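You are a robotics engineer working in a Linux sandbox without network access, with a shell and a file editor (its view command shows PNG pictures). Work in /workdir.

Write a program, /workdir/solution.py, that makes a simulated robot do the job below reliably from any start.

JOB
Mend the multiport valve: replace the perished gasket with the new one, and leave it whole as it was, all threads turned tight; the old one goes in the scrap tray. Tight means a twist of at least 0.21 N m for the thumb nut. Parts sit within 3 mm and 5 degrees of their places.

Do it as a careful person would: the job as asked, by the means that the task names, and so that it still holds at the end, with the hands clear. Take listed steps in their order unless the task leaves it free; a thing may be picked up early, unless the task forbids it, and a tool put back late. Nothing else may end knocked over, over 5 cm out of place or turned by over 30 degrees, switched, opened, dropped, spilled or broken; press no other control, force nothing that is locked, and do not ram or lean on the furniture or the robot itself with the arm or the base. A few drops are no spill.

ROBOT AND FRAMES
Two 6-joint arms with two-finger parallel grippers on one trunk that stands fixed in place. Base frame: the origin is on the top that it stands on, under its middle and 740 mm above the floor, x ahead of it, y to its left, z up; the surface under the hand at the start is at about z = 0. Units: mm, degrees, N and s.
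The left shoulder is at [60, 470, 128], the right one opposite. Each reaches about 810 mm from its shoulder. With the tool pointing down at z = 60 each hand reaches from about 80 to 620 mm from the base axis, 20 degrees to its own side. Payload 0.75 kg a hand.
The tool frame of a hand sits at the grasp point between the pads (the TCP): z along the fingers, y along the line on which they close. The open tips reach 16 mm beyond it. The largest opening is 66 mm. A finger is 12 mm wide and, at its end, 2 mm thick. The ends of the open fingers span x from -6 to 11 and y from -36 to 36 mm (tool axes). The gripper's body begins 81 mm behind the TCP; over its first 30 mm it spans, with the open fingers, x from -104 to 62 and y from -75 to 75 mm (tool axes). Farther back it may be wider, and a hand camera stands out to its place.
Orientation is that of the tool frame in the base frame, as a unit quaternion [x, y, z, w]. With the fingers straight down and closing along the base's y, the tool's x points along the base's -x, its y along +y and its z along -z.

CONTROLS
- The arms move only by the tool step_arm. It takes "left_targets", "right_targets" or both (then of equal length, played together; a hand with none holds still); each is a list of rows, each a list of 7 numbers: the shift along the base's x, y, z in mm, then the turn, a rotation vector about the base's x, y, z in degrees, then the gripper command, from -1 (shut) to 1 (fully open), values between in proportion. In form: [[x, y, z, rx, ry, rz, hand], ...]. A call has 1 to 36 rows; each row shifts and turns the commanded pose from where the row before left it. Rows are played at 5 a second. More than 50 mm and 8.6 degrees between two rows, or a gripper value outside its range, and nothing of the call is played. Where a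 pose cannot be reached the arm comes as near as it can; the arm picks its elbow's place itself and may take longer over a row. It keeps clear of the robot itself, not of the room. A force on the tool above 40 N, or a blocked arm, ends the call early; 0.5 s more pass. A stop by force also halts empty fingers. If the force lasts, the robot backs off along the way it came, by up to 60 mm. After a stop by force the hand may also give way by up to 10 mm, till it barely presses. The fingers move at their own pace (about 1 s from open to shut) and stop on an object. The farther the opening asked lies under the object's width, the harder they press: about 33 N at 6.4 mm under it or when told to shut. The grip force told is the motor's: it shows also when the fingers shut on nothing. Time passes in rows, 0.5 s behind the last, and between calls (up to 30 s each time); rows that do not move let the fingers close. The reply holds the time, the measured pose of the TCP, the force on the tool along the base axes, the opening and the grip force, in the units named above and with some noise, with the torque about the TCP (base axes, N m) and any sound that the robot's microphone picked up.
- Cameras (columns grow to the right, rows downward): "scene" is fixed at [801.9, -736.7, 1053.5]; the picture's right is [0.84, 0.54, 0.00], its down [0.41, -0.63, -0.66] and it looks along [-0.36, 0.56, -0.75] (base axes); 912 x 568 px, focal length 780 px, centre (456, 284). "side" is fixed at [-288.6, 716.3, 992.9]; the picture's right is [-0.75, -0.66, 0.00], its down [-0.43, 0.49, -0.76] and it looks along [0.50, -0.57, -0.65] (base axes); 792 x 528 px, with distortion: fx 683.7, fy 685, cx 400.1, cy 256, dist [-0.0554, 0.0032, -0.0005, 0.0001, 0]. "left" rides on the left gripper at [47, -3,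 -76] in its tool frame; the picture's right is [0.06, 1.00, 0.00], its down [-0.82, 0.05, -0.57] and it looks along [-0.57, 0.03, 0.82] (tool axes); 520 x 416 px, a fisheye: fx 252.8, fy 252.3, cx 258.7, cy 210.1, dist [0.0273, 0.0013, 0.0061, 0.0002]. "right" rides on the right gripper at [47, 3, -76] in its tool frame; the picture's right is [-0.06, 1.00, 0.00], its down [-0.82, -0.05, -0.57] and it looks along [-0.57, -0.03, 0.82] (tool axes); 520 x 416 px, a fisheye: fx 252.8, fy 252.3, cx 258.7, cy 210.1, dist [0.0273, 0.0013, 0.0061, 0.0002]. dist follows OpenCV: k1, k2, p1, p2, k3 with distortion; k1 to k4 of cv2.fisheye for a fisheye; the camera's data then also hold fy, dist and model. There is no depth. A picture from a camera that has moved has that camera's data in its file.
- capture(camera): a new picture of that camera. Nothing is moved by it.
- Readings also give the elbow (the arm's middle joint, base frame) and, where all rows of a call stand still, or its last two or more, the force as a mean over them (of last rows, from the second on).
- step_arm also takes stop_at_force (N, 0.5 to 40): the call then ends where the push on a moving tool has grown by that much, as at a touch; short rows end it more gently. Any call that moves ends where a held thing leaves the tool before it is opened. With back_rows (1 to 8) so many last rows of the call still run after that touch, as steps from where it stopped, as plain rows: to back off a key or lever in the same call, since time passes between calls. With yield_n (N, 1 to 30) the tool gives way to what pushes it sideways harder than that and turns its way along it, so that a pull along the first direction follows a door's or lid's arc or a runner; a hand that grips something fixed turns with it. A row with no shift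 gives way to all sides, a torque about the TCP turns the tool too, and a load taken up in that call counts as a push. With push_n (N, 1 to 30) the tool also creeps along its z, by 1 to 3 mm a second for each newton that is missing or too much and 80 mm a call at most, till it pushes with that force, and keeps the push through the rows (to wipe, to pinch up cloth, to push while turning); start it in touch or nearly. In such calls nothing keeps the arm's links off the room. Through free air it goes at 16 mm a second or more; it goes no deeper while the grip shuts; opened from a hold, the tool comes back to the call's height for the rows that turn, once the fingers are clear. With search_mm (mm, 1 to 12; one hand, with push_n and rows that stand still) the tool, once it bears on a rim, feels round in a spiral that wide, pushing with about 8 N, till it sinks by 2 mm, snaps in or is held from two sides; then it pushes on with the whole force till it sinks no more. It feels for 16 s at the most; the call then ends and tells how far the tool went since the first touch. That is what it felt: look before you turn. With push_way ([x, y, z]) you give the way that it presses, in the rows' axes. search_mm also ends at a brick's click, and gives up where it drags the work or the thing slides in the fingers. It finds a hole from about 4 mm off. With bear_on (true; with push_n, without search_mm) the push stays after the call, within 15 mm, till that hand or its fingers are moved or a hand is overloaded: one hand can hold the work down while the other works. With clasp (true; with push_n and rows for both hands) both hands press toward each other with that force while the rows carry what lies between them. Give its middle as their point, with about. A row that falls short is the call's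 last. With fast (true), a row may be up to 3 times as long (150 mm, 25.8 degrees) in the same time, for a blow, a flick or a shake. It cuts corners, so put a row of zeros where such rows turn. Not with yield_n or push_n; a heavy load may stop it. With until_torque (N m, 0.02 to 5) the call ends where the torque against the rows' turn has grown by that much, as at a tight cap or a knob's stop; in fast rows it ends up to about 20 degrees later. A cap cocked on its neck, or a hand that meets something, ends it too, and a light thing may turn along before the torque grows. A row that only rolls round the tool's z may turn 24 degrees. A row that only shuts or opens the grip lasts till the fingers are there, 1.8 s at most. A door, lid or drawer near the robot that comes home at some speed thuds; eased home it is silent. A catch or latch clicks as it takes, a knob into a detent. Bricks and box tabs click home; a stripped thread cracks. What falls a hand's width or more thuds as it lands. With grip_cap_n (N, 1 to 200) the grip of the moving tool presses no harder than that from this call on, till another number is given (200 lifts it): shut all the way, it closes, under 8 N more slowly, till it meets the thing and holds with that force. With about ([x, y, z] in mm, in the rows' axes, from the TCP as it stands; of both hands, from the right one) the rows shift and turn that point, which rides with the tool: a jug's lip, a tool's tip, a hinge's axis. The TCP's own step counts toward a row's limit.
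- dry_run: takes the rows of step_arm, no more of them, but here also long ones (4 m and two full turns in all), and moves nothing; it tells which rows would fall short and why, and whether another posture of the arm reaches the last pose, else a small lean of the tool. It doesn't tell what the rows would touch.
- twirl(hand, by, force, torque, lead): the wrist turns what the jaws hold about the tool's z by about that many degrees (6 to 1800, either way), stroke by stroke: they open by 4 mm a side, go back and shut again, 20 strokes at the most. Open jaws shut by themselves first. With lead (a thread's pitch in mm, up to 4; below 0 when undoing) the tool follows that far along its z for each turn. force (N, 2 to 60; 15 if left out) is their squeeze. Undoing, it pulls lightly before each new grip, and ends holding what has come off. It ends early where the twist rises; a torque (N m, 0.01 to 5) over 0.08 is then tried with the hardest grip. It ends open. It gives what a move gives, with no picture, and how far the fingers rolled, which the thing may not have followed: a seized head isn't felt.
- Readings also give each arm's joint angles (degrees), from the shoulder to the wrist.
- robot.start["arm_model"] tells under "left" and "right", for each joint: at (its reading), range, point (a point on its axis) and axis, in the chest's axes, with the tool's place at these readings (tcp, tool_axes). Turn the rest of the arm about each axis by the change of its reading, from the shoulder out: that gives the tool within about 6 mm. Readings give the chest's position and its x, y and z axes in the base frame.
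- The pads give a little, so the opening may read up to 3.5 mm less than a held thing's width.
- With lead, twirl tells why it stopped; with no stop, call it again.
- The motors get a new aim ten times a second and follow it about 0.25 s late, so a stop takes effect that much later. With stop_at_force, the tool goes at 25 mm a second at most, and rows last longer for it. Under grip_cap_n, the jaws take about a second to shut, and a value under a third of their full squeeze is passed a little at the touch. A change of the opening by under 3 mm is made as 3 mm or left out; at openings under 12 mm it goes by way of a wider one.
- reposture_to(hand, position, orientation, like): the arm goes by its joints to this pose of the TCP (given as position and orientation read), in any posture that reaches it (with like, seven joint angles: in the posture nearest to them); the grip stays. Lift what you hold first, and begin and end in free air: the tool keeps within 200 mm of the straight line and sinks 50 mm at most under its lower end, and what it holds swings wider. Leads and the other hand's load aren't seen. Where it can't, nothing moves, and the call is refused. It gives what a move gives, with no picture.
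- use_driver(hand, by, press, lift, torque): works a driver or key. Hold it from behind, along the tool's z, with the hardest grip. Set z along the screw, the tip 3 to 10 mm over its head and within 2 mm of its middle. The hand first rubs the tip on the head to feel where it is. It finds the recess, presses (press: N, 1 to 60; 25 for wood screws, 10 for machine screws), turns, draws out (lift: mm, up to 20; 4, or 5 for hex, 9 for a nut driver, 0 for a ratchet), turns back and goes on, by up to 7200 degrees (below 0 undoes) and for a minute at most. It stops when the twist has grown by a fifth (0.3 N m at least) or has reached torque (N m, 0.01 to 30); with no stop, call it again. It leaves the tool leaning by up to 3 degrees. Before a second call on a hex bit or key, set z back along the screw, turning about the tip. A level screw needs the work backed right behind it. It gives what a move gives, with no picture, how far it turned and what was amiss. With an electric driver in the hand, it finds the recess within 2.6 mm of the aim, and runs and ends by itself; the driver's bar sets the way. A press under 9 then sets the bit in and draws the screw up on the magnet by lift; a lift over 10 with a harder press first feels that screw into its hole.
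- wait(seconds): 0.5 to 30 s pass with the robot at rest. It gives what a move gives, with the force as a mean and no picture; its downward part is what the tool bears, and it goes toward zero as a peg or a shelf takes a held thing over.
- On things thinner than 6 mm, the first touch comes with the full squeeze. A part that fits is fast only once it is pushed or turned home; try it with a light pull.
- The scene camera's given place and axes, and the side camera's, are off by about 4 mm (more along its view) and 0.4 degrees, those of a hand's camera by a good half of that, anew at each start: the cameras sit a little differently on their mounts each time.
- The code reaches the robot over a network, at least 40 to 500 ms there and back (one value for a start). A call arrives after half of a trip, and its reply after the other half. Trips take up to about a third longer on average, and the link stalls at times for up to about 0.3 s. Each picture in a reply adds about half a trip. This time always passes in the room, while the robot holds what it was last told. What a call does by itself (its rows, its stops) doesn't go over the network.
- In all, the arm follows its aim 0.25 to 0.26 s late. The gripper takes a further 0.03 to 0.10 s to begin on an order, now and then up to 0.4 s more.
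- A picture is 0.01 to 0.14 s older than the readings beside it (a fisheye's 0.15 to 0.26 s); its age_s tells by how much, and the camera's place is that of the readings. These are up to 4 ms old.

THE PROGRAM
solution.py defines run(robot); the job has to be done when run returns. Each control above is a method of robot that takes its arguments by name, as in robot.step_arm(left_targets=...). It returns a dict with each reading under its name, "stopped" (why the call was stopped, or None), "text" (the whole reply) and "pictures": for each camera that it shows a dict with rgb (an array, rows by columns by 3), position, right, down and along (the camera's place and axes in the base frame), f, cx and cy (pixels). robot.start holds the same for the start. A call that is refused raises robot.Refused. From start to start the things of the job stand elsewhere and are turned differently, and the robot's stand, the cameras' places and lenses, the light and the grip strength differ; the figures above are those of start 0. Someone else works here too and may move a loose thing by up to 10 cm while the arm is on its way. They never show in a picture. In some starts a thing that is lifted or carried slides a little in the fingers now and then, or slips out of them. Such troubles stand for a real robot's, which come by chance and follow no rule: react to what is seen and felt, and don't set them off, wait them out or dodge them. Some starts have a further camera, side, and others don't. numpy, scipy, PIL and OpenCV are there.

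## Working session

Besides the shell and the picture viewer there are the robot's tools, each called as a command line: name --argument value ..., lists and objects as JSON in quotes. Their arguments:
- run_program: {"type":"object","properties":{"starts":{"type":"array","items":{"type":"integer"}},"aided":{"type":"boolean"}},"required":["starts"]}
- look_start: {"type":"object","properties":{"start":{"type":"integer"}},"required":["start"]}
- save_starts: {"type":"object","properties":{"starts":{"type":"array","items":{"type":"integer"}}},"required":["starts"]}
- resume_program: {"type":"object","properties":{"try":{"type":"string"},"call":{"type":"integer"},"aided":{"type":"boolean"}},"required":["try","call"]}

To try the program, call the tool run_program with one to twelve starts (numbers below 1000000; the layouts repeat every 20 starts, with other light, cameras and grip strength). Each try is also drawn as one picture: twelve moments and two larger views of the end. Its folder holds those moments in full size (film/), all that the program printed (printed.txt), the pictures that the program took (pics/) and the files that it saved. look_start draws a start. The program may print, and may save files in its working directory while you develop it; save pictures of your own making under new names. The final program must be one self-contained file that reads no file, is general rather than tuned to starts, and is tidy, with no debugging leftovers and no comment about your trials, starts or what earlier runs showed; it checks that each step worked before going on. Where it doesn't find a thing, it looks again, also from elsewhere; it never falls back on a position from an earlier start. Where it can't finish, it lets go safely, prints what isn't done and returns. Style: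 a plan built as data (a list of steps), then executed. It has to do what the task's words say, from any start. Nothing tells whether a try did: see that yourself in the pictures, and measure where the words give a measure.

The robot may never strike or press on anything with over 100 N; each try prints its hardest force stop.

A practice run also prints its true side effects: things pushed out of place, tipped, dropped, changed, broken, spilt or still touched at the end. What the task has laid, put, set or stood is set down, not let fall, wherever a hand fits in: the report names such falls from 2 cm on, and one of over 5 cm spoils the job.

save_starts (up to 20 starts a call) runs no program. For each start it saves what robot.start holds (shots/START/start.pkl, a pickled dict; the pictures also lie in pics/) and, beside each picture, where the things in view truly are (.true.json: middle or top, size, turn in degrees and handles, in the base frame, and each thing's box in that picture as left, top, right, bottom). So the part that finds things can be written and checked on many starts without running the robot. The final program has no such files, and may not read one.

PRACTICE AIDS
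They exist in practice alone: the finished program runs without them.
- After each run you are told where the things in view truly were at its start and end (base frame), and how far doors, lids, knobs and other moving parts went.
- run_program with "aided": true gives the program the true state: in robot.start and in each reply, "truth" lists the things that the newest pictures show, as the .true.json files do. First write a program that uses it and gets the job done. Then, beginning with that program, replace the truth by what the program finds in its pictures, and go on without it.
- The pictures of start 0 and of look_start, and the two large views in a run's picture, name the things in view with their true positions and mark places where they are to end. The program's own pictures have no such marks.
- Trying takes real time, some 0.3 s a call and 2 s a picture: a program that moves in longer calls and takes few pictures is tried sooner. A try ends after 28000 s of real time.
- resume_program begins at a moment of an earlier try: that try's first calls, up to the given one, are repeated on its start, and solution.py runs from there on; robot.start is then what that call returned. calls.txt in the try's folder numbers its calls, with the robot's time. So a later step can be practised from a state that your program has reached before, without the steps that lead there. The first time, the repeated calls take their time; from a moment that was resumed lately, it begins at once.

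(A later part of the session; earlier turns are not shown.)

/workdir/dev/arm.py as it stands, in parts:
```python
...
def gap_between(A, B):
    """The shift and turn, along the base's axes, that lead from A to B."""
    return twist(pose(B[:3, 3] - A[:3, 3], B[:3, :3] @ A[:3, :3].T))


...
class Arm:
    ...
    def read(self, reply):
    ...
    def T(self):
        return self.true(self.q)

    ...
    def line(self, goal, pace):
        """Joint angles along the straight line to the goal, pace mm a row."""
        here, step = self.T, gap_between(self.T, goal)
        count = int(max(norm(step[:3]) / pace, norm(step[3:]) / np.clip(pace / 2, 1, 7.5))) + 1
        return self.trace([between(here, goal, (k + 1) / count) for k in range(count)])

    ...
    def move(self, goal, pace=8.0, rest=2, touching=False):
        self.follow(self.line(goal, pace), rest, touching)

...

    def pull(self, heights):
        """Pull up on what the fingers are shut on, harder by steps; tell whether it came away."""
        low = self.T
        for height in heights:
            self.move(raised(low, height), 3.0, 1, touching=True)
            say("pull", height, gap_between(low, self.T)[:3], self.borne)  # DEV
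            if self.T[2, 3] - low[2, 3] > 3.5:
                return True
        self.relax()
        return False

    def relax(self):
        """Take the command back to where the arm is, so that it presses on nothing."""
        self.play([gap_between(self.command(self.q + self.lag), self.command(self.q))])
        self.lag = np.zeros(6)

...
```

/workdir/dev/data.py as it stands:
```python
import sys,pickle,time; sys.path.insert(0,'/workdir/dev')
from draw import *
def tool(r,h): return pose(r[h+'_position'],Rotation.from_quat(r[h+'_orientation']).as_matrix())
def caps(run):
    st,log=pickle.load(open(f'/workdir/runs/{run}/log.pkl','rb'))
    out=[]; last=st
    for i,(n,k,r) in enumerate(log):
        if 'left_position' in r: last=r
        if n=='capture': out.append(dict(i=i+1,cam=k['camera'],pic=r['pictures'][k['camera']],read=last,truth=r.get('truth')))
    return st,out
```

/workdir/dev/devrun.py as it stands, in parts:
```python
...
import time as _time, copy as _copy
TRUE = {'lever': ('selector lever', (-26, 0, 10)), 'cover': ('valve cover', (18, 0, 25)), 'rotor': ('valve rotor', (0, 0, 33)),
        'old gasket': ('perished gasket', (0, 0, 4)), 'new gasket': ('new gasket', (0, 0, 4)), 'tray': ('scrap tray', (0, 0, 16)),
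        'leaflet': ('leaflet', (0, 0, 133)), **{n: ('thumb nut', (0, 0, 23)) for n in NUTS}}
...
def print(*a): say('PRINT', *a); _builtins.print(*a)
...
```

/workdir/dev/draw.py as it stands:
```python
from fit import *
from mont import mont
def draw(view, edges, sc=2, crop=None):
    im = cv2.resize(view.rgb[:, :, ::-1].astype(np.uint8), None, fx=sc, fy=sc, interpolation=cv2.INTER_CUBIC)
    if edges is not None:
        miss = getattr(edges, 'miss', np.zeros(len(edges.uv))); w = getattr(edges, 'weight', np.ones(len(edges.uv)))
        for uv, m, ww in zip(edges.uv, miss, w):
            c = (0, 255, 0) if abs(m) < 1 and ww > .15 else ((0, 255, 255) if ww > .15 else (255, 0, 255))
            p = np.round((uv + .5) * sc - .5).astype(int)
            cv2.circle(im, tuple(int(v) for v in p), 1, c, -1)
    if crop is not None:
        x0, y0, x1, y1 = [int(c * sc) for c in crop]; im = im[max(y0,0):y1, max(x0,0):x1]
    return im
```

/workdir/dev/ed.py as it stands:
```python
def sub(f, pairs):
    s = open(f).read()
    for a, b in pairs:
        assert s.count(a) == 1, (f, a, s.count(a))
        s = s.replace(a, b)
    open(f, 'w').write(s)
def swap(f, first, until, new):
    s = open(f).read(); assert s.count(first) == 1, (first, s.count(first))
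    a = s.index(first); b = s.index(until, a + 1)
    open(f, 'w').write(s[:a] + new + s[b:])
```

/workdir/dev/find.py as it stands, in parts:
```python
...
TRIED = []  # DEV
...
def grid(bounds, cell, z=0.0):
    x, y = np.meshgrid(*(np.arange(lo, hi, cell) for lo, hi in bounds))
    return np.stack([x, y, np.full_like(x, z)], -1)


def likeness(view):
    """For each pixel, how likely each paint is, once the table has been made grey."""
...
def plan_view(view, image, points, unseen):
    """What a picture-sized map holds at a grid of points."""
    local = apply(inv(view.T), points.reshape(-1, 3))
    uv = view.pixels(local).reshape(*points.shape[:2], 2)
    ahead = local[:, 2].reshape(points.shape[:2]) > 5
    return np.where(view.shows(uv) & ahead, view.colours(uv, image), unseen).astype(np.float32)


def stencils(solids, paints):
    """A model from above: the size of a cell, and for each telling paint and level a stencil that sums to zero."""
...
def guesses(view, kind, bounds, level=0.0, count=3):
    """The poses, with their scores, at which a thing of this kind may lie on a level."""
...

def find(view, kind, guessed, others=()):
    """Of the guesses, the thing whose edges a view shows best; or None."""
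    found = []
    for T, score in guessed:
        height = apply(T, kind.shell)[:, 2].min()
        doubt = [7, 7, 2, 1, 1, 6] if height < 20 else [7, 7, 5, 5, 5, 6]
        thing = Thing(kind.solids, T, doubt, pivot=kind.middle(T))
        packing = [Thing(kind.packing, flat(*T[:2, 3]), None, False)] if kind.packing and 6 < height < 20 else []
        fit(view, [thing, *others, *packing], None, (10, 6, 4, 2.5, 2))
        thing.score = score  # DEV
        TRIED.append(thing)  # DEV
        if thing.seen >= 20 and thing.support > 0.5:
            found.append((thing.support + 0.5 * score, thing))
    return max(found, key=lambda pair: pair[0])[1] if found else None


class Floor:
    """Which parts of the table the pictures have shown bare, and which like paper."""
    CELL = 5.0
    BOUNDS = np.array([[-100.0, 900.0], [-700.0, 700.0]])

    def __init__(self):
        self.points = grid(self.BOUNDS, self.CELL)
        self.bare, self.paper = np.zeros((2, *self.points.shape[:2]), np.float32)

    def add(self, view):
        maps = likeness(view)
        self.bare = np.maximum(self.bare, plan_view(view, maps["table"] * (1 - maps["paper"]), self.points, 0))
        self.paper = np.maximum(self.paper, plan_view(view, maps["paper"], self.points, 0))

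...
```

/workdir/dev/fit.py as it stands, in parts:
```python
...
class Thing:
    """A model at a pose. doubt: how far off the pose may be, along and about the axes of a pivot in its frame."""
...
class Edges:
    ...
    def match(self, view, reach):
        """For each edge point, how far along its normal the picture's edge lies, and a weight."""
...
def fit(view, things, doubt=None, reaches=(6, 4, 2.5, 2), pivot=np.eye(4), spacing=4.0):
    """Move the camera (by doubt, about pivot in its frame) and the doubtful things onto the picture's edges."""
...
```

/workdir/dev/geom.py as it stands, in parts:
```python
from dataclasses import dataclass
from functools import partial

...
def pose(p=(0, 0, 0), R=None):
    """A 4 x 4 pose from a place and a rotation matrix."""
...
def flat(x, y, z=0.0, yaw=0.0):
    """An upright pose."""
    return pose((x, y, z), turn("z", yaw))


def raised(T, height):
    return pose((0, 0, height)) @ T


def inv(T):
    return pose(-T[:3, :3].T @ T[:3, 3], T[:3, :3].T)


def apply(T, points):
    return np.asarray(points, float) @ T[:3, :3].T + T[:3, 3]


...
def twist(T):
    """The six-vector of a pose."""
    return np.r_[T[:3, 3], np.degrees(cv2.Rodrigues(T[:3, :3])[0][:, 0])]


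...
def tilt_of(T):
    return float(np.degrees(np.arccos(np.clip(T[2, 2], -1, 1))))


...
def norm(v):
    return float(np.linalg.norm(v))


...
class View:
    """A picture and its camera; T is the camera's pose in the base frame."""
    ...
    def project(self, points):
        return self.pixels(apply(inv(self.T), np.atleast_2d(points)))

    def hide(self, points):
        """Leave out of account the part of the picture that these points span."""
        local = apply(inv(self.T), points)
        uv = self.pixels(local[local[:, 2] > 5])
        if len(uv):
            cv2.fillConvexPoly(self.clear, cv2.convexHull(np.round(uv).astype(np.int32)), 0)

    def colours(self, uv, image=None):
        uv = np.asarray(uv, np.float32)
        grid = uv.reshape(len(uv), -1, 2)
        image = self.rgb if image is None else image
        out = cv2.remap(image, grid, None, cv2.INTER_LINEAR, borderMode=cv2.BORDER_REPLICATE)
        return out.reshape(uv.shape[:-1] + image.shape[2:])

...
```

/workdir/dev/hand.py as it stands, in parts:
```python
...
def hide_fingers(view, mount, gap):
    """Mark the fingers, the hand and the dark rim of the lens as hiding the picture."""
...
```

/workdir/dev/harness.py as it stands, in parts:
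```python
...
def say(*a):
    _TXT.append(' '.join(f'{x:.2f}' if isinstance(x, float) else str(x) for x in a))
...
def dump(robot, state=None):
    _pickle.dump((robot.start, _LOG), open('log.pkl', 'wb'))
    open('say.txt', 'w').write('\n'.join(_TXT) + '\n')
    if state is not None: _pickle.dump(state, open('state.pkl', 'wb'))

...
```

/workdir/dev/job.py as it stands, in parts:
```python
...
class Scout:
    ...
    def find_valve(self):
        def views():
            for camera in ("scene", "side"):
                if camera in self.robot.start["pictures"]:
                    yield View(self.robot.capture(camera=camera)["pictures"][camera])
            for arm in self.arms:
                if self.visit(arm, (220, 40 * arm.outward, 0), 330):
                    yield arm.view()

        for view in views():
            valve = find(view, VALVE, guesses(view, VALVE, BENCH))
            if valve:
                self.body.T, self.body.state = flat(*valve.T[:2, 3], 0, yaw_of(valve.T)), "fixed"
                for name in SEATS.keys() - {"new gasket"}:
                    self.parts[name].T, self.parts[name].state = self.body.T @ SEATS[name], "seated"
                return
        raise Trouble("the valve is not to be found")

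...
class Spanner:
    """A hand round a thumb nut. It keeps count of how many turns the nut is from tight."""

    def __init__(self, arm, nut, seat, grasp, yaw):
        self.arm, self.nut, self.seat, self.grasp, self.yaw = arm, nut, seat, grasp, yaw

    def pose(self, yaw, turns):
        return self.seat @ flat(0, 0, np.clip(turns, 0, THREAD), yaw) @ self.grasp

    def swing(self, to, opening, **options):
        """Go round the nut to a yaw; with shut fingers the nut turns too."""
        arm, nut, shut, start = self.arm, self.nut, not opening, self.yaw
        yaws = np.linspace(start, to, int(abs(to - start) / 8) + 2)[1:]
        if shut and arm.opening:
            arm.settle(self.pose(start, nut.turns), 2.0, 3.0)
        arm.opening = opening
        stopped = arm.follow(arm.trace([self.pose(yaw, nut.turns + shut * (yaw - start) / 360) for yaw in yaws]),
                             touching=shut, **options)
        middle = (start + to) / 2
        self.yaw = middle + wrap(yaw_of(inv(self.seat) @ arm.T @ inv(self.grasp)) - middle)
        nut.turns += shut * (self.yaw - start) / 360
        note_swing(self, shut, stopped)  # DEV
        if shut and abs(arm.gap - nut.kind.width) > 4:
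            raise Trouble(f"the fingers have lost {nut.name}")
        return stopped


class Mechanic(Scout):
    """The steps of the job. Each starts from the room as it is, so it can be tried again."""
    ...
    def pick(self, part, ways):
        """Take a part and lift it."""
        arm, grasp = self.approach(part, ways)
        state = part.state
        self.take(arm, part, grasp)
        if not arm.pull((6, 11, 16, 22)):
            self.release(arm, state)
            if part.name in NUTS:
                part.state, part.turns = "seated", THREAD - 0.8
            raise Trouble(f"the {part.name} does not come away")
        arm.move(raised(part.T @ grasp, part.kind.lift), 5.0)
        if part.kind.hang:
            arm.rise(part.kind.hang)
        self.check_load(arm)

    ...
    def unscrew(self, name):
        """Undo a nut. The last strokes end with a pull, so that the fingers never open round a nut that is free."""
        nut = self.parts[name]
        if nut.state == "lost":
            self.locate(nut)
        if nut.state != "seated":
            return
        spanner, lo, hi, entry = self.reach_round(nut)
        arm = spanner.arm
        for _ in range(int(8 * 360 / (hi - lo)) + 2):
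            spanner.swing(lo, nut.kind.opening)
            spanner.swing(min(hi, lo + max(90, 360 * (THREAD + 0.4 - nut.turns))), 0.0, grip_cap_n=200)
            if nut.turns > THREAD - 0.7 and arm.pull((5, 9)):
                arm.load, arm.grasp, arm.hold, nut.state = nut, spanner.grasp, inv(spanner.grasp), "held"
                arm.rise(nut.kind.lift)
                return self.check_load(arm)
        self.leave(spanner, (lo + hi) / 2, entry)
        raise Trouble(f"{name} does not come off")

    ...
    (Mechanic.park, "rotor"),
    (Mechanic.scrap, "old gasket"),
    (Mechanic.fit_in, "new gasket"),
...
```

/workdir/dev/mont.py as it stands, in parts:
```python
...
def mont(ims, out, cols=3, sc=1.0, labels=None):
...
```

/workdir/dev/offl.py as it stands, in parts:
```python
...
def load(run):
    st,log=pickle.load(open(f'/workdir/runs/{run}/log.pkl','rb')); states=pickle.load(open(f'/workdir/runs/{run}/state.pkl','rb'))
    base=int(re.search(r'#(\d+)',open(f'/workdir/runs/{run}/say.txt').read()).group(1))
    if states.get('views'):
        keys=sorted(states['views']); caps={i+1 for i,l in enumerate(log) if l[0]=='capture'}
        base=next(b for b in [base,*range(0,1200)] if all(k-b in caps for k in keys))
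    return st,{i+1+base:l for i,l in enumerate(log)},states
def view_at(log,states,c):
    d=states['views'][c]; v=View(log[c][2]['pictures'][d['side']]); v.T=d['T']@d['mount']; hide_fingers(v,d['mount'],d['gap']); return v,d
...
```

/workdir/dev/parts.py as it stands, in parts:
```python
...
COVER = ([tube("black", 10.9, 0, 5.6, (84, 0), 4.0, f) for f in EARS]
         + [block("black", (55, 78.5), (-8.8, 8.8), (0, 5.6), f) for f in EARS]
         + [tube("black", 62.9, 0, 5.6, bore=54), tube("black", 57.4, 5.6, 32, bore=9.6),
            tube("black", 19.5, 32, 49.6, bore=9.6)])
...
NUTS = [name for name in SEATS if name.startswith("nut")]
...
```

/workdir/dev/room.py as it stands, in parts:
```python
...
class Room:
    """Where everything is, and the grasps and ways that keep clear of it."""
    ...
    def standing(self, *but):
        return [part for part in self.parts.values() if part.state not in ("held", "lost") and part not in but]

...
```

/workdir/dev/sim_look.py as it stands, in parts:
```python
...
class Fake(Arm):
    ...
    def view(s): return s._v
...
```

```bash
cd /workdir; python3 - <<'EOF'
import glob,re
for f in sorted(glob.glob('runs/040_*/say.txt')):
    out=[];turns=None
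    for l in open(f):
        m=re.search(r'swing shut yaw \d+ turns ([\d.]+)',l)
        if m: turns=m.group(1); new=True
        m=re.match(r'pull (\d+) \[(.*)\] (.*)',l)
        if m and m.group(1) in('5','9'):
            z=m.group(2).split()[2]
            out.append((f'\n   {turns}:' if False else f' |{turns}:' if m.group(1)=='5' else ',')+f'{z}({float(m.group(3)):.0f})')
    print(f[14:16],''.join(out))
EOF
grep -h -A3 "^pull [59] " runs/040_*/say.txt | grep "nut . moved" | sed 's/at .*//' | awk '{$1="";$2="";$3="";print}' | head -36 | paste - - -
```

```text
61  |5.49:-0.(-2),0.2(-19) |6.40:7.4(-4) |5.49:0.1(-27),0.5(-31) |5.79:1.2(-28),2.3(-32) |6.10:8.2(-5) |5.46:0.1(-3),0.1(-14) |5.76:0.(2),0.1(-13) |6.06:0.2(1),2.8(-4) |6.37:0.2(-1),5.8(-2)
62  |5.49:0.(-24),0.3(-27) |6.40:6.4(-4) |5.50:-0.(-31),0.8(-28) |5.81:0.2(-27),0.7(-30) |6.11:8.8(-6) |5.47:-0.(-6),-0.(-15) |5.77:0.2(-4),0.1(-14) |6.07:0.3(-4),2.9(-5) |6.38:0.(-3),3.4(-5) |6.62:2.(-4),4.8(-5)
63  |5.50:0.1(-13),0.3(-23) |6.40:8.6(-5) |5.49:0.1(-22),0.1(-32) |6.40:5.9(-5) |5.33:0.2(-22),0.2(-31) |6.22:4.5(-5)
64  |5.50:-0.(-10),0.1(-25) |6.40:5.5(-3) |5.33:0.3(-25),1.4(-27) |5.77:0.1(-26),1.1(-29) |6.22:7.(-5) |5.50:0.2(-21),0.2(-29) |6.40:3.3(-6),6.7(-5)
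65  |5.49:0.1(-21),0.2(-27) |6.40:4.9(-5) |5.56:0.3(-32),1.4(-30) |5.84:0.3(-32),1.5(-32) |6.12:7.9(-6) |5.43:0.(-10),0.1(-17) |5.68:0.(-6),-0.(-15) |5.92:-0.2(-8),-0.2(-20) |6.17:1.8(-1),6.(-5)
66  |5.49:0.1(-27),0.3(-30) |6.40:6.7(-5) |5.49:-0.(-17),0.1(-27) |6.40:7.4(-4) |5.50:0.1(-22),0.(-16) |6.40:9.7(-4)
67  |5.45:0.(-4),0.3(-12) |5.83:0.(0),0.1(-11) |6.22:3.8(-4) |5.49:0.1(-21),0.3(-30) |6.40:5.6(-3) |5.49:0.4(-21),0.3(-28) |6.40:6.2(-6)
70  |5.42:0.1(-5),0.4(-8) |5.78:-0.(-4),0.3(-13) |6.15:5.1(-5) |5.50:0.1(-23),0.2(-29) |6.40:5.5(-5) |5.50:0.1(-25),0.4(-31) |6.40:4.8(-4)
71  |5.49:0.1(-26),0.2(-30) |6.40:6.(-4) |5.49:-0.(-23),-0.(-27) |6.40:5.9(-5) |5.49:0.(-21),0.2(-31) |6.40:6.8(-5)
73  |5.50:0.1(-18),0.1(-24) |6.40:5.7(-5) |5.49:0.1(-23),0.1(-28) |6.40:7.3(-4) |5.49:-0.(-26),0.(-34) |6.40:3.8(-6)
74  |5.49:0.2(-18),0.1(-26) |6.40:4.4(-5) |5.49:0.1(-14),0.3(-27) |6.40:5.8(-5) |5.49:0.2(-27),0.3(-35) |6.40:6.6(-6)
75  |5.50:-0.(-24),-0.(-26) |6.40:3.6(-6) |5.42:0.(-21),-0.(-24) |5.78:0.2(-22),0.1(-26) |6.14:5.9(-5) |5.32:-0.(-25),-0.(-34) |6.21:4.(-6)
   [ 0.6 -0. 0.4 -0. 0.5 0.1]	   [ 0.2 0.1 1.2 0. -0.2 0.2]	   [-0.9 0.1 -0.6 -0.1 -0.6 0. ]
   [-1.1 -0.1 0.2 0.2 0.5 0.1]	   [ 0.6 0. 0.8 0.1 -0.1 0.1]	   [ 0.2 -0.1 -1.9 0. -0.9 -0.1]
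   [-1.6 0.1 -0.8 0. 0.4 0.1]	   [ 0.3 0.1 -1.9 0.1 -0.1 0.3]	   [-1.8 0.1 -0.6 -0.2 0.1 0. ]
   [-1.9 -0.1 -0.5 0.1 0.4 0.2]	   [-1.9 0. -0.1 -0.1 1.9 -0.1]	   [-1.8 0. 0.3 0.1 0.6 0.1]
   [-1.8 -0.1 0.3 0.2 0.2 0.1]	   [-1.2 -0. 0.5 0. 0.1 0. ]	   [-0.2 0. -0.6 -0.1 -0.5 0.2]
   [-0. 0.1 -1.4 -0.1 0.1 -0. ]	   [-0.8 0.2 -3. 0. 0. 0.4]	   [-1.4 0.1 -1.5 -0.1 0.4 -0.1]
   [-0.9 0.1 -0.2 0.1 -0. -0.5]	   [ 0.2 0.2 -0.5 0.1 -0.2 0.3]	   [-1.4 0.1 2.4 0.2 0. 0.3]
   [ 0.9 -0. -1.1 0. -0.7 0.1]	   [-2.1 0.2 -0.3 0. 0.7 0.4]	   [-3. 0.2 0.9 0. 0.3 0.2]
   [-0. 0. -1.5 -0. -0.6 0.2]	   [-2.2 0.1 1.2 0.1 0.1 0.3]	   [-0.4 0.2 -1.8 -0.1 -0.4 0.2]
   [-1.3 -0.1 0.8 0.2 -0.3 0.2]	   [-0.9 -0. -1.5 0. 0.7 0. ]	   [-0.9 0. -0.6 0.2 0.3 0.2]
   [-0.9 -0.1 -1.7 0.1 0.1 0. ]	   [-1.3 0. -1.7 -0.1 0.2 0.1]	   [-0.4 0. -2.6 0. 0.5 0.1]
   [-1.7 -0.1 -0.8 0.2 0.4 0.1]	   [-2.4 -0. -0.3 -0.1 1.9 -0.1]	   [-2.5 0.2 0.6 0.1 -0.1 0.3]
```

```bash
cd /workdir/dev; python3 - <<'EOF'
from ed import *
swap('arm.py','    def pull(self, heights):','    def relax(self):','''    def pull(self, force):
        """Pull up on what the fingers are shut on, by steps, till it resists with this force; tell whether it came away."""
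        low = self.T
        for height in (6, 10, 14, 18, 22):
            self.move(raised(low, height), 3.0, 1, touching=True)
            say("pull", height, gap_between(low, self.T)[:3], self.borne)  # DEV
            if self.T[2, 3] - low[2, 3] > 3.5:
                return True
            if -self.borne > force:
                break
        self.relax()
        return False

''')
sub('job.py',[("arm.pull((6, 11, 16, 22))","arm.pull(45)"),("arm.pull((5, 9))","arm.pull(16)")])
EOF
grep -h -A3 "took lever" ../runs/040_*/say.txt | grep "^pull" | awk '{printf "%s:%s(%s) ", $2,$(NF-1),$NF}'; echo; cat offl.py ov.py; grep -c " spot " ../runs/038_*/say.txt | tr '\n' ' '
```

```text
6:6.1](-4.90) 6:6.2](-3.30) 6:9.6](-5.00) 6:7.5](-5.00) 6:4.9](-4.90) 6:3.4](-8.80) 11:10.7](-5.30) 6:3.2](-4.60) 11:9.2](-4.30) 6:3.6](-5.90) 6:7.6](-4.10) 6:5.3](-3.80) 6:3.1](-7.80) 11:10.7](-5.80) 6:7.4](-5.70) 6:3.2](-5.80) 11:10.9](-4.70) 
from t22 import *
from room import *
import re
np.set_printoptions(suppress=True, precision=1, linewidth=200)
def load(run):
    st,log=pickle.load(open(f'/workdir/runs/{run}/log.pkl','rb')); states=pickle.load(open(f'/workdir/runs/{run}/state.pkl','rb'))
    base=int(re.search(r'#(\d+)',open(f'/workdir/runs/{run}/say.txt').read()).group(1))
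    if states.get('views'):
        keys=sorted(states['views']); caps={i+1 for i,l in enumerate(log) if l[0]=='capture'}
        base=next(b for b in [base,*range(0,1200)] if all(k-b in caps for k in keys))
    return st,{i+1+base:l for i,l in enumerate(log)},states
def view_at(log,states,c):
    d=states['views'][c]; v=View(log[c][2]['pictures'][d['side']]); v.T=d['T']@d['mount']; hide_fingers(v,d['mount'],d['gap']); return v,d
def old_views(run):
    st,log,states=load(run); S=states[1]; arms={}
    for ad in S['arms']:
        a=Arm.__new__(Arm); a.__dict__.update(ad); arms[a.side]=a
    out={}
    for c,(n,k,r) in log.items():
        if 'left_position' in r:
            for a in arms.values(): a.read(r)
        elif k['camera'] in arms:
            a=arms[k['camera']]; v=View(r['pictures'][a.side]); v.T=a.T@a.mount; hide_fingers(v,a.mount,a.gap); out[c]=v
    return out,S
# usage: ov.py cols scale run:call,... : redo the fit of a look and draw matched edges
import sys
from offl import *
from data import mont
def redo(run, c, cache={}):
    if run not in cache: cache[run] = load(run)
    st, log, states = cache[run]; v, d = view_at(log, states, c)
    D = {"fixed": None, "seated": (0.8, 0.8, 0.4, 0.3, 0.3, 1.5), "loose": (4, 4, 1.5, 0.7, 0.7, 4), "held": (2, 2, 2, 3, 3, 3)}
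    th = {n: Thing(KINDS[n].solids, T, D[s]) for n, (T, s) in d['parts'].items() if s != 'lost' and n not in ('robot', 'leaflet') and norm(T[:2, 3] - v.T[:2, 3]) < 330}
    e = fit(v, list(th.values()), [2, 2, 2, .7, .7, .7], (10, 6, 4, 2.5, 2), inv(d['mount']))
    return v, d, th, e
def draw(v, e, s=2):
    im = cv2.resize(np.ascontiguousarray(v.rgb[:, :, ::-1]).astype(np.uint8), None, fx=s, fy=s, interpolation=cv2.INTER_CUBIC)
    if e is not None:
        ok = (np.abs(e.miss) < 1) & (e.weight > 0.15)
        for p, o in zip(v.project(e.points), ok): cv2.circle(im, tuple(int(x) for x in (p + .5) * s), 1, (0, 255, 0) if o else (0, 0, 255), -1)
    return im
if __name__ == '__main__':
    ims, lab = [], []
    for a in sys.argv[3:]:
        run, calls = a.split(':')
        for c in calls.split(','):
            v, d, th, e = redo(run, int(c)); ims.append(draw(v, e)); lab.append(f'{run}:{c}')
            print(c, ' '.join(f'{n}:{t.seen}/{t.support:.2f}' for n, t in th.items() if t.seen))
    mont(ims, '/workdir/pics/v.png', int(sys.argv[1]), float(sys.argv[2]), lab)
../runs/038_start0/say.txt:26 ../runs/038_start1/say.txt:11 ../runs/038_start11/say.txt:16 ../runs/038_start13/say.txt:74 ../runs/038_start15/say.txt:54 ../runs/038_start18/say.txt:58 ../runs/038_start2/say.txt:81 ../runs/038_start3/say.txt:9 ../runs/038_start4/say.txt:49 ../runs/038_start6/say.txt:50 ../runs/038_start7/say.txt:30 ../runs/038_start9/say.txt:40 
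```

```bash
cd /workdir/dev; cat > t43.py <<'EOF'
# collect spot cases: /tmp/c43.pkl
from offl import *
import glob, collections
TRUE = {'lever': ('selector lever', (-26, 0, 10)), 'cover': ('valve cover', (18, 0, 25)), 'rotor': ('valve rotor', (0, 0, 33)),
        'old gasket': ('perished gasket', (0, 0, 4)), 'new gasket': ('new gasket', (0, 0, 4)), 'tray': ('scrap tray', (0, 0, 16)),
        **{n: ('thumb nut', (0, 0, 23)) for n in NUTS}}
if __name__=='__main__':
  out=[]
  for f in sorted(sum((glob.glob(f'/workdir/runs/{r}_*/say.txt') for r in sys.argv[1:]),[])):
    run=f.split('/')[-2]; txt=open(f).read(); sp=re.findall(r'#(\d+) t=\d+ spot (lever|cover|rotor|old gasket|new gasket|tray|nut \d) (.*)',txt)
    st,log,states=load(run)
    if 1 not in states: continue
    sp=[s for s in sp if int(s[0])>states[1]['call']]; count=collections.Counter(); seen=set()
    for c,name,rest in sp:
        c=int(c)
        if c not in states['views']: continue
        d=states['views'][c]; truth=log[c][2].get('truth') or []
        ts=[t for t in truth if t['name']==TRUE[name][0]]
        if name in NUTS:
            known=[apply(T,(0,0,23)) for n,(T,s) in d['parts'].items() if n in NUTS and n!=name and s!='lost']
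            ts=[t for t in ts if all(norm(k-t['centre'])>22 for k in known)]
        t=ts[0] if ts else None
        key=(name,tuple(np.round(np.array(t['centre'])/8)) if t else None); sig=(key,tuple(np.round(d['T'][:3,3]/15)))
        if sig in seen or count[key]>=(5 if t else 6): continue
        seen.add(sig); count[key]+=1
        body=states[1]['parts']['body']['T']; tv=[x for x in st['truth'] if x['name']=='valve cover'][0]['centre']
        pic=dict(log[c][2]['pictures'][d['side']])
        out.append(dict(run=run,c=c,name=name,d=d,pic=pic,truth=t,off=body[:3,3]-[tv[0]-18,tv[1],0],old=rest))
  pickle.dump(out,open('/tmp/c43.pkl','wb')); print(len(out),sum(o['truth'] is None for o in out))
  print(collections.Counter((o['run'][2:].replace('_start',':'),o['name'][:5],o['truth']['tilt'],int(o['truth']['centre'][2])) for o in out if o['truth'] and o['truth']['tilt']>3))
EOF
OMP_NUM_THREADS=1 python3 t43.py 026 030 037 038 040
```

```text
119 0
Counter({('8:0', 'cover', 35, 108): 5, ('8:13', 'nut 1', 4, 24): 5, ('8:13', 'cover', 4, 42): 5, ('8:15', 'old g', 24, 28): 5, ('8:18', 'cover', 176, 25): 5, ('8:2', 'cover', 176, 26): 5, ('8:4', 'cover', 12, 50): 5, ('8:6', 'old g', 28, 32): 5, ('8:7', 'cover', 39, 104): 5, ('8:9', 'old g', 37, 34): 5, ('8:0', 'lever', 90, 12): 4, ('8:11', 'old g', 157, 29): 3, ('0:74', 'lever', 4, 9): 3, ('8:1', 'nut 2', 90, 14): 2, ('8:13', 'nut 3', 90, 14): 2, ('8:3', 'lever', 179, 10): 2, ('6:1', 'nut 3', 91, 14): 1, ('6:6', 'nut 2', 180, 23): 1, ('0:16', 'nut 1', 90, 15): 1, ('0:16', 'nut 1', 90, 14): 1, ('7:55', 'nut 2', 90, 14): 1, ('8:0', 'rotor', 9, 117): 1, ('8:1', 'nut 2', 81, 13): 1, ('8:1', 'rotor', 9, 117): 1, ('8:13', 'lever', 10, 13): 1, ('8:13', 'nut 1', 90, 14): 1, ('8:13', 'nut 1', 81, 13): 1, ('8:15', 'rotor', 5, 38): 1, ('8:18',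 'nut 1', 180, 23): 1, ('8:3', 'nut 2', 180, 23): 1, ('8:7', 'lever', 4, 9): 1})
```

```bash
cd /workdir/dev; cp find.py find_v5.py; cp room.py room_v5.py; cp parts.py parts_v5.py; python3 - <<'EOF'
from ed import *
swap('find.py','def find(view, kind, guessed, others=()):','class Floor:','''@cache
def marks(kind):
    """Points on a thing that should show a paint, and points beside them that should not, with their weights."""
    cell, parts = stencils(kind.solids, kind.paints)
    found = []
    for name, z, stencil in parts:
        half = len(stencil) // 2 * cell
        points = grid([(-half, half + 1)] * 2, cell, z)
        for side in (stencil > 0, stencil < 0):
            chosen = np.random.default_rng(0).permutation(points[side])[:60]
            found += [(name, chosen, stencil[side].sum())] if len(chosen) else []
    return found


def painted(view, kind, places, turns):
    """How well a thing's colours show at each of many places and rotation matrices."""
    return sum(weight * plan_view(view, likeness(view)[name], points @ turns.transpose(0, 2, 1) + places[:, None], 0.2).mean(1)
               for name, points, weight in marks(kind))


def tilted(view, kind, T, count=4000):
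    """The poses near a guess, tilted and raised as on something else, at which a thing's colours show best."""
    random, middle = np.random.default_rng(0), kind.middle(T)[:3, 3]
    ray = view.T[:3, 3] - apply(T, middle)
    places = apply(T, middle) + random.uniform(0, 40, (count, 1)) * ray / ray[2]
    turns = Rotation.from_euler("z", random.uniform(0, 360, (count, 1)))
    for spread in (1.0, 0.45, 0.3, 0.2, 0.12, 0.08):
        places = places + random.normal(0, 10 * spread, (count, 3))
        turns = Rotation.from_rotvec(random.normal(0, 20 * spread, (count, 3)), degrees=True) * turns
        scores = painted(view, kind, places - turns.apply(middle), turns.as_matrix())
        best = np.repeat(scores.argsort()[::-1][:count // 25], 25)
        places, turns, scores = places[best], turns[best], scores[best]
    found = []
    for place, R, score in zip(places[::25], turns.as_matrix()[::25], scores[::25]):
        T = pose(place - R @ middle, R)
        if all(norm(twist(inv(T) @ other)) > 14 for other, _ in found):
            found.append((T, score))
    return found[:4]


def find(view, kind, guessed, others=(), askew=False):
    """Of the guesses, the thing whose edges a view shows best; or None."""
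    found = []
    for T, score in guessed:
        height = apply(T, kind.shell)[:, 2].min()
        doubt = [7, 7, 12, 10, 10, 8] if askew else [7, 7, 2, 1, 1, 6] if height < 20 else [7, 7, 5, 5, 5, 6]
        thing = Thing(kind.solids, T, doubt, pivot=kind.middle(T))
        packing = [Thing(kind.packing, flat(*T[:2, 3]), None, False)] if kind.packing and 6 < height < 20 else []
        fit(view, [thing, *others, *packing], None, (10, 6, 4, 2.5, 2))
        thing.score = score  # DEV
        TRIED.append(thing)  # DEV
        if thing.seen >= 20 and thing.support > 0.5:
            found.append((thing.support + 0.5 * score, thing))
    return max(found, key=lambda pair: pair[0])[1] if found else None


''')
sub('geom.py',[("from functools import partial","from functools import cache, partial")])
EOF
cat > t44.py <<'EOF'
# all hypotheses of the upright and tilted search on the cases of t43
from sim_look import *
from t43 import TRUE
import find as F
def mk(o):
    d=o['d']; v=View(o['pic']); v.T=d['T']@d['mount']; hide_fingers(v,d['mount'],d['gap'])
    m=Mechanic.__new__(Mechanic); m.arms=[]; m.room=Room([]); m.parts=m.room.parts; m.body=m.parts['body']
    for n,(T,s) in d['parts'].items(): m.parts[n].T,m.parts[n].state=T.copy(),s
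    m.view=v; return m,m.parts[o['name']]
def err(o,T):
    t=o['truth']; c=apply(T,TRUE[o['name']][1])-o['off']; tl=tilt_of(T); tt=t['tilt']
    if 'gasket' in o['name']: tt=min(tt,180-tt); tl=min(tl,180-tl)
    return norm(c-t['centre']),tl-tt
def one(o):
    m,p=mk(o); v=m.view; kind=p.kind; t0=time.time()
    aim=np.array(o['truth']['centre'],float)+o['off']+[30,-20,0]
    known=[x for x in m.known() if x is not p]; others=[Thing(x.kind.solids,x.T,None,False) for x in known]
    for x in m.room.standing(p):
        if x.kind is kind or x.name=='leaflet': v.hide(apply(x.T,x.kind.shell))
    g=guesses(v,kind,aim[:2,None]+[-170,170],0)
    if norm(aim[:2]-m.body.T[:2,3])<130: g+=guesses(v,kind,m.body.T[:2,3:]+[-90,90],80,2)
    F.TRIED.clear(); find(v,kind,g,others); a=list(F.TRIED); F.TRIED.clear()
    for T,_ in g: find(v,kind,tilted(v,kind,T),others,True)
    def d(t):
        ps=painted(v,kind,t.T[None,:3,3],t.T[None,:3,:3])[0]; e=err(o,t.T)
        return (t.support*(t.seen>=20)+.5*ps,f'{t.seen}/{t.support:.2f} p{ps:.2f} e{e[0]:.0f},{e[1]:.0f}')
    A=sorted(map(d,a))[::-1]; B=sorted(map(d,F.TRIED))[::-1]
    return f"{o['run'][1:].replace('_start',':')}:{o['c']} {o['name'][:5]} t{o['truth']['tilt']} {norm(aim-v.T[:3,3]):.0f}mm U[{A[0][1] if A else ''}] T[{' | '.join(b[1] for b in B[:2])}] {time.time()-t0:.0f}s"
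if __name__=='__main__':
    from multiprocessing import Pool
    cs=[o for o in pickle.load(open('/tmp/c43.pkl','rb')) if o['name'] not in NUTS and eval(sys.argv[1])]
    print('\n'.join(Pool(2).map(one,cs,1)))
EOF
time OMP_NUM_THREADS=1 python3 t44.py "o['truth']['tilt']>3 and o['name']!='lever'"
```

```text
38:0:397 rotor t9 200mm U[88/0.84 p0.61 e3,-3] T[100/0.97 p0.65 e2,-0 | 87/0.97 p0.65 e2,-0] 9s
38:0:441 cover t35 221mm U[42/0.24 p0.64 e9,-33] T[72/0.35 p0.60 e36,-16 | 38/0.27 p0.69 e42,-23] 7s
38:0:444 cover t35 236mm U[37/0.21 p0.31 e30,-33] T[24/0.20 p0.40 e57,32 | 25/0.10 p0.45 e34,10] 8s
38:0:446 cover t35 293mm U[27/0.19 p0.37 e33,-32] T[39/0.64 p0.59 e42,10 | 29/0.59 p0.41 e80,-2] 8s
38:0:449 cover t35 295mm U[40/0.23 p0.54 e40,-34] T[29/0.40 p0.51 e72,-12 | 28/0.33 p0.48 e62,-22] 9s
38:0:451 cover t35 224mm U[49/0.25 p0.41 e13,-33] T[37/0.34 p0.57 e45,7 | 63/0.31 p0.50 e35,-10] 8s
38:1:377 rotor t9 196mm U[114/0.82 p0.60 e4,-4] T[123/0.96 p0.64 e1,-0 | 113/0.83 p0.60 e4,-3] 8s
38:11:309 old g t157 294mm U[54/0.34 p0.27 e25,-23] T[208/0.84 p0.47 e4,-0 | 206/0.84 p0.44 e4,-0] 1s
38:11:313 old g t157 320mm U[43/0.27 p0.12 e27,-23] T[154/0.75 p0.44 e4,0] 1s
38:11:317 old g t157 321mm U[43/0.29 p0.11 e27,-23] T[157/0.76 p0.42 e4,0 | 153/0.76 p0.41 e4,1] 1s
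38:13:356 cover t4 278mm U[26/0.14 p0.35 e43,-4] T[26/0.26 p0.37 e54,42 | 22/0.27 p0.34 e28,64] 3s
38:13:358 cover t4 314mm U[24/0.18 p0.21 e37,-4] T[26/0.35 p0.26 e59,74 | 24/0.29 p0.21 e56,74] 3s
38:13:360 cover t4 277mm U[65/0.39 p0.50 e17,-4] T[105/0.66 p0.51 e14,21 | 121/0.61 p0.56 e2,-0] 2s
38:13:362 cover t4 303mm U[23/0.08 p0.36 e21,-4] T[74/0.58 p0.51 e8,21 | 73/0.55 p0.53 e19,41] 4s
38:13:364 cover t4 356mm U[25/0.12 p0.36 e27,-4] T[21/0.27 p0.38 e56,62 | 27/0.21 p0.35 e52,36] 4s
38:15:288 rotor t5 298mm U[57/0.52 p0.58 e9,-5] T[67/0.58 p0.57 e10,-1 | 24/0.57 p0.53 e20,12] 4s
38:15:324 old g t24 306mm U[47/0.36 p0.25 e24,-24] T[183/0.80 p0.50 e4,-0 | 170/0.77 p0.50 e4,-0] 1s
38:15:326 old g t24 287mm U[45/0.38 p0.20 e24,-24] T[180/0.77 p0.45 e3,-0] 1s
38:15:328 old g t24 322mm U[44/0.34 p0.05 e28,-24] T[186/0.76 p0.45 e5,-0 | 184/0.75 p0.45 e5,-0] 1s
38:15:330 old g t24 359mm U[48/0.40 p0.11 e41,-24] T[145/0.82 p0.53 e5,-2 | 145/0.82 p0.53 e5,-1] 1s
38:15:332 old g t24 312mm U[52/0.25 p0.15 e25,-24] T[173/0.84 p0.52 e5,-1 | 166/0.82 p0.52 e5,0] 1s
38:18:256 cover t176 306mm U[41/0.29 p0.39 e33,-176] T[87/0.49 p0.69 e41,-156 | 68/0.40 p0.69 e30,-159] 1s
38:18:258 cover t176 291mm U[34/0.19 p0.45 e25,-176] T[123/0.63 p0.72 e35,-168 | 121/0.62 p0.72 e35,-168] 3s
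38:18:260 cover t176 337mm U[32/0.15 p0.36 e4,-176] T[56/0.49 p0.59 e45,-140 | 58/0.48 p0.59 e45,-141] 4s
38:18:262 cover t176 343mm U[18/0.11 p0.45 e25,-176] T[37/0.42 p0.45 e33,-137 | 26/0.43 p0.42 e13,-154] 3s
38:18:264 cover t176 315mm U[26/0.07 p0.50 e12,-176] T[62/0.51 p0.63 e28,-144 | 63/0.42 p0.63 e20,-149] 3s
38:2:271 cover t176 307mm U[23/0.16 p0.43 e28,-176] T[68/0.45 p0.62 e22,-161 | 70/0.43 p0.61 e22,-160] 3s
38:2:273 cover t176 297mm U[86/0.56 p0.41 e32,-175] T[82/0.51 p0.69 e42,-168 | 86/0.46 p0.66 e24,-169] 2s
38:2:277 cover t176 305mm U[40/0.21 p0.45 e33,-176] T[133/0.68 p0.75 e43,-174 | 134/0.68 p0.75 e43,-174] 4s
38:2:279 cover t176 322mm U[24/0.08 p0.35 e48,-176] T[83/0.46 p0.60 e26,-160 | 79/0.45 p0.61 e40,-160] 4s
38:2:281 cover t176 356mm U[27/0.20 p0.31 e37,-176] T[65/0.46 p0.55 e33,-151 | 63/0.47 p0.53 e19,-147] 4s
38:4:251 cover t12 291mm U[] T[] 0s
38:4:253 cover t12 377mm U[20/0.22 p0.43 e38,-12] T[23/0.57 p0.55 e49,32 | 23/0.52 p0.53 e46,32] 3s
38:4:255 cover t12 313mm U[] T[] 0s
38:4:257 cover t12 269mm U[24/0.21 p0.46 e25,-12] T[66/0.47 p0.59 e4,-5 | 40/0.38 p0.58 e22,16] 2s
38:4:259 cover t12 299mm U[] T[] 0s
38:6:316 old g t28 304mm U[23/0.20 p0.11 e30,-28] T[185/0.80 p0.51 e4,2 | 175/0.79 p0.51 e4,2] 1s
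38:6:318 old g t28 280mm U[46/0.28 p0.22 e28,-28] T[209/0.67 p0.47 e5,-0 | 207/0.65 p0.43 e5,-0] 1s
38:6:320 old g t28 314mm U[38/0.30 p0.20 e30,-28] T[199/0.75 p0.39 e6,-0 | 198/0.74 p0.39 e5,0] 1s
38:6:322 old g t28 368mm U[] T[] 0s
38:6:324 old g t28 326mm U[33/0.38 p0.15 e31,-28] T[126/0.78 p0.35 e4,1 | 118/0.76 p0.36 e8,0] 1s
38:7:473 cover t39 232mm U[41/0.21 p0.63 e10,-36] T[49/0.27 p0.62 e51,-20 | 44/0.28 p0.58 e17,-33] 8s
38:7:475 cover t39 274mm U[36/0.19 p0.36 e45,-36] T[48/0.27 p0.52 e51,51 | 22/0.23 p0.44 e28,22] 7s
38:7:477 cover t39 321mm U[21/0.35 p0.43 e94,-39] T[21/0.44 p0.43 e85,-12 | 28/0.36 p0.44 e38,-15] 7s
38:7:480 cover t39 273mm U[33/0.17 p0.50 e58,-35] T[33/0.57 p0.55 e66,-3 | 43/0.53 p0.58 e53,7] 7s
38:7:482 cover t39 219mm U[45/0.15 p0.38 e12,-35] T[130/0.71 p0.56 e34,-9 | 34/0.41 p0.44 e94,0] 9s
38:9:354 old g t37 308mm U[] T[] 0s
38:9:356 old g t37 283mm U[] T[] 0s
38:9:358 old g t37 295mm U[46/0.34 p0.17 e31,-37] T[167/0.75 p0.53 e5,-1] 1s
38:9:360 old g t37 318mm U[] T[] 0s
38:9:362 old g t37 330mm U[] T[] 0s
real	1m25.613s
user	2m30.376s
sys	0m11.257s
```

```bash
cd /workdir/dev; cat > t45.py <<'EOF'
from t44 import *
from data import mont
cs={f"{o['run'][1:].replace('_start',':')}:{o['c']}":o for o in pickle.load(open('/tmp/c43.pkl','rb'))}
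ims=[];lab=[]
for k in sys.argv[1:]:
    o=cs[k]; m,p=mk(o); v=m.view
    for x in m.room.standing(p):
        if x.kind is p.kind or x.name=='leaflet': v.hide(apply(x.T,x.kind.shell))
    c=v.project(np.array(o['truth']['centre'])+o['off'])[0]
    L=likeness(v)[p.kind.paints[0]]*v.clear+0.2*(1-v.clear)
    for im in (v.rgb[:,:,::-1],np.dstack([L*255]*3)):
        ims.append(cv2.resize(cv2.getRectSubPix(np.ascontiguousarray(im).astype(np.uint8),(200,200),tuple(map(float,c))),(400,400))); lab.append(k)
mont(ims,'/workdir/pics/v.png',6,0.65,lab)
EOF
python3 t45.py 38:0:441 38:0:444 38:0:451 38:7:473 38:7:482 38:13:356 38:13:360 38:13:364 38:4:251 38:4:257 38:9:354 38:18:258
```

```text
(no output)
```

View /workdir/pics/v.png

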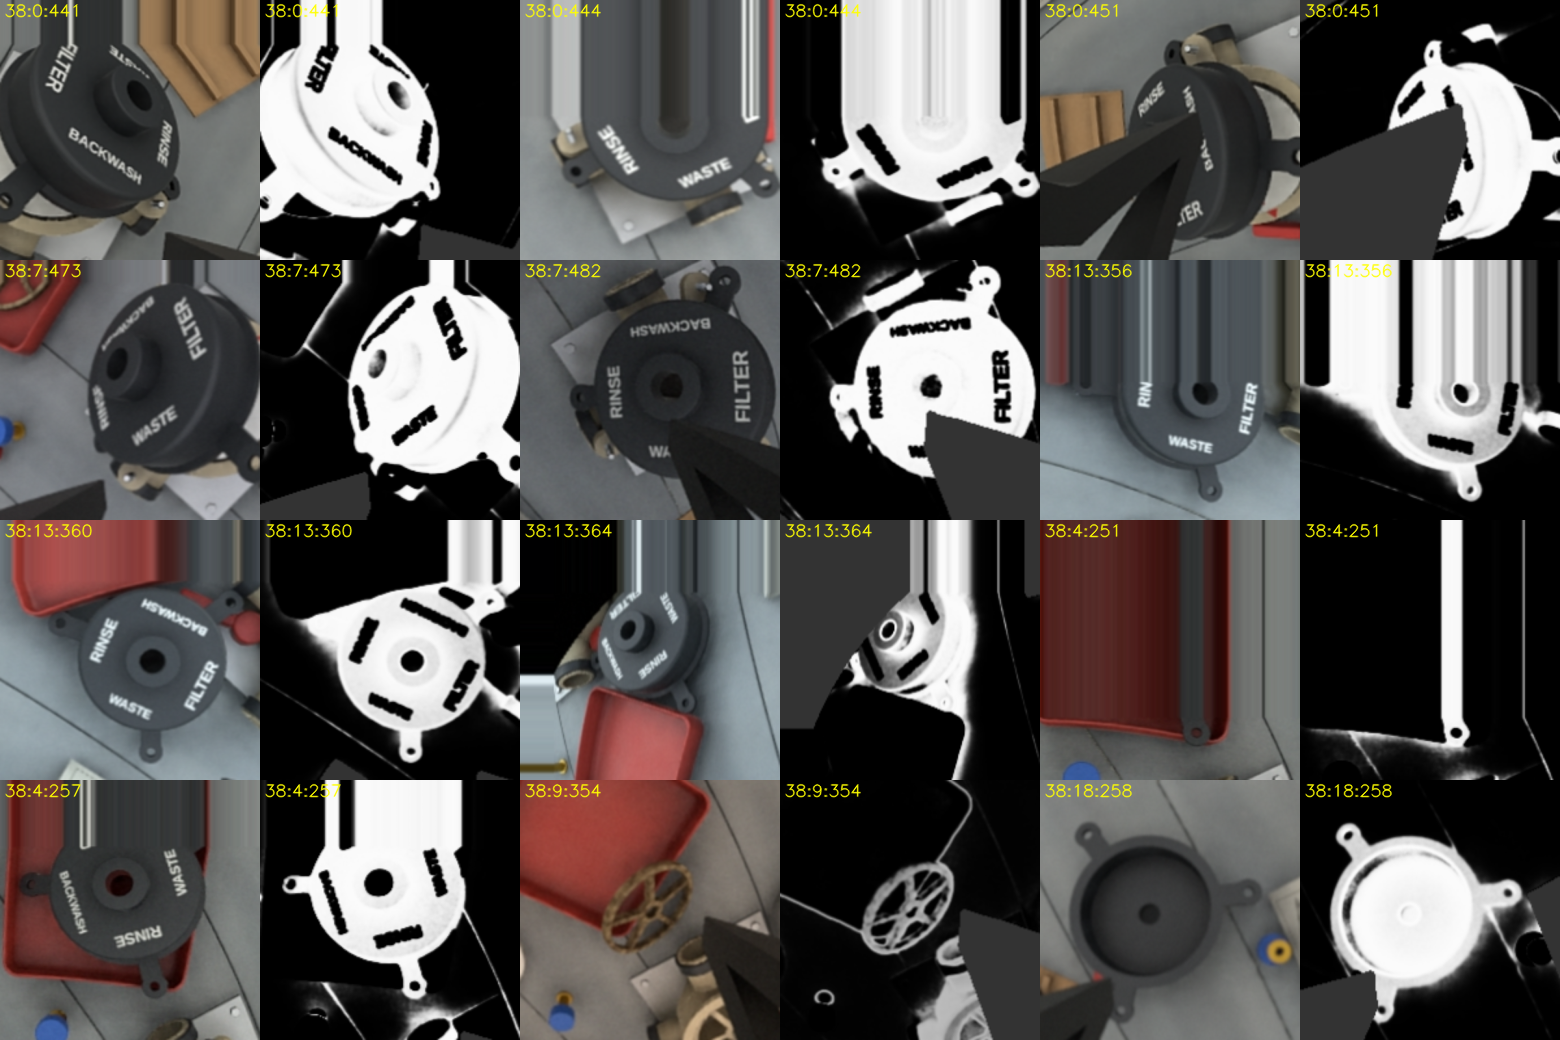

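```bash
cd /workdir/dev; cat > t46.py <<'EOF'
from offl import *
from data import mont
ims=[];lab=[]
for run in ('037_start40','037_start43','037_start49'):
    try: st,log,states=load(run)
    except FileNotFoundError: continue
    cs=[c for c,d in states['views'].items() if states[13]['call']<c<states[14]['call'] and not d['load'] and d['parts']['cover'][1]=='loose']
    for c in cs[:2]:
        v,d=view_at(log,states,c); th=Thing(COVER,d['parts']['cover'][0],[5,5,3,1,1,5]); fit(v,[th],None,(10,6,4,2.5,2))
        P=grid([(-70,70)]*2,0.35,32.0)[::-1]; im=v.colours(v.project(apply(th.T,P.reshape(-1,3))).reshape(400,400,2))[:,:,::-1].astype(np.uint8).copy()
        for k in range(-60,61,20):
            u=int((k+70)/.35); cv2.line(im,(u,0),(u,399),(0,160,0),1); cv2.line(im,(0,u),(399,u),(0,160,0),1)
        ims.append(im); lab.append(f'{run}:{c} {th.support:.2f}')
mont(ims[:3],'/workdir/pics/v.png',3,1.0,lab)
EOF
ls ../runs | grep 037 | tr '\n' ' '; python3 t46.py
```

```text
037_start40 037_start41 037_start42 037_start43 037_start44 037_start47 037_start48 037_start49 037_start51 037_start53 037_start55 037_start59 
```

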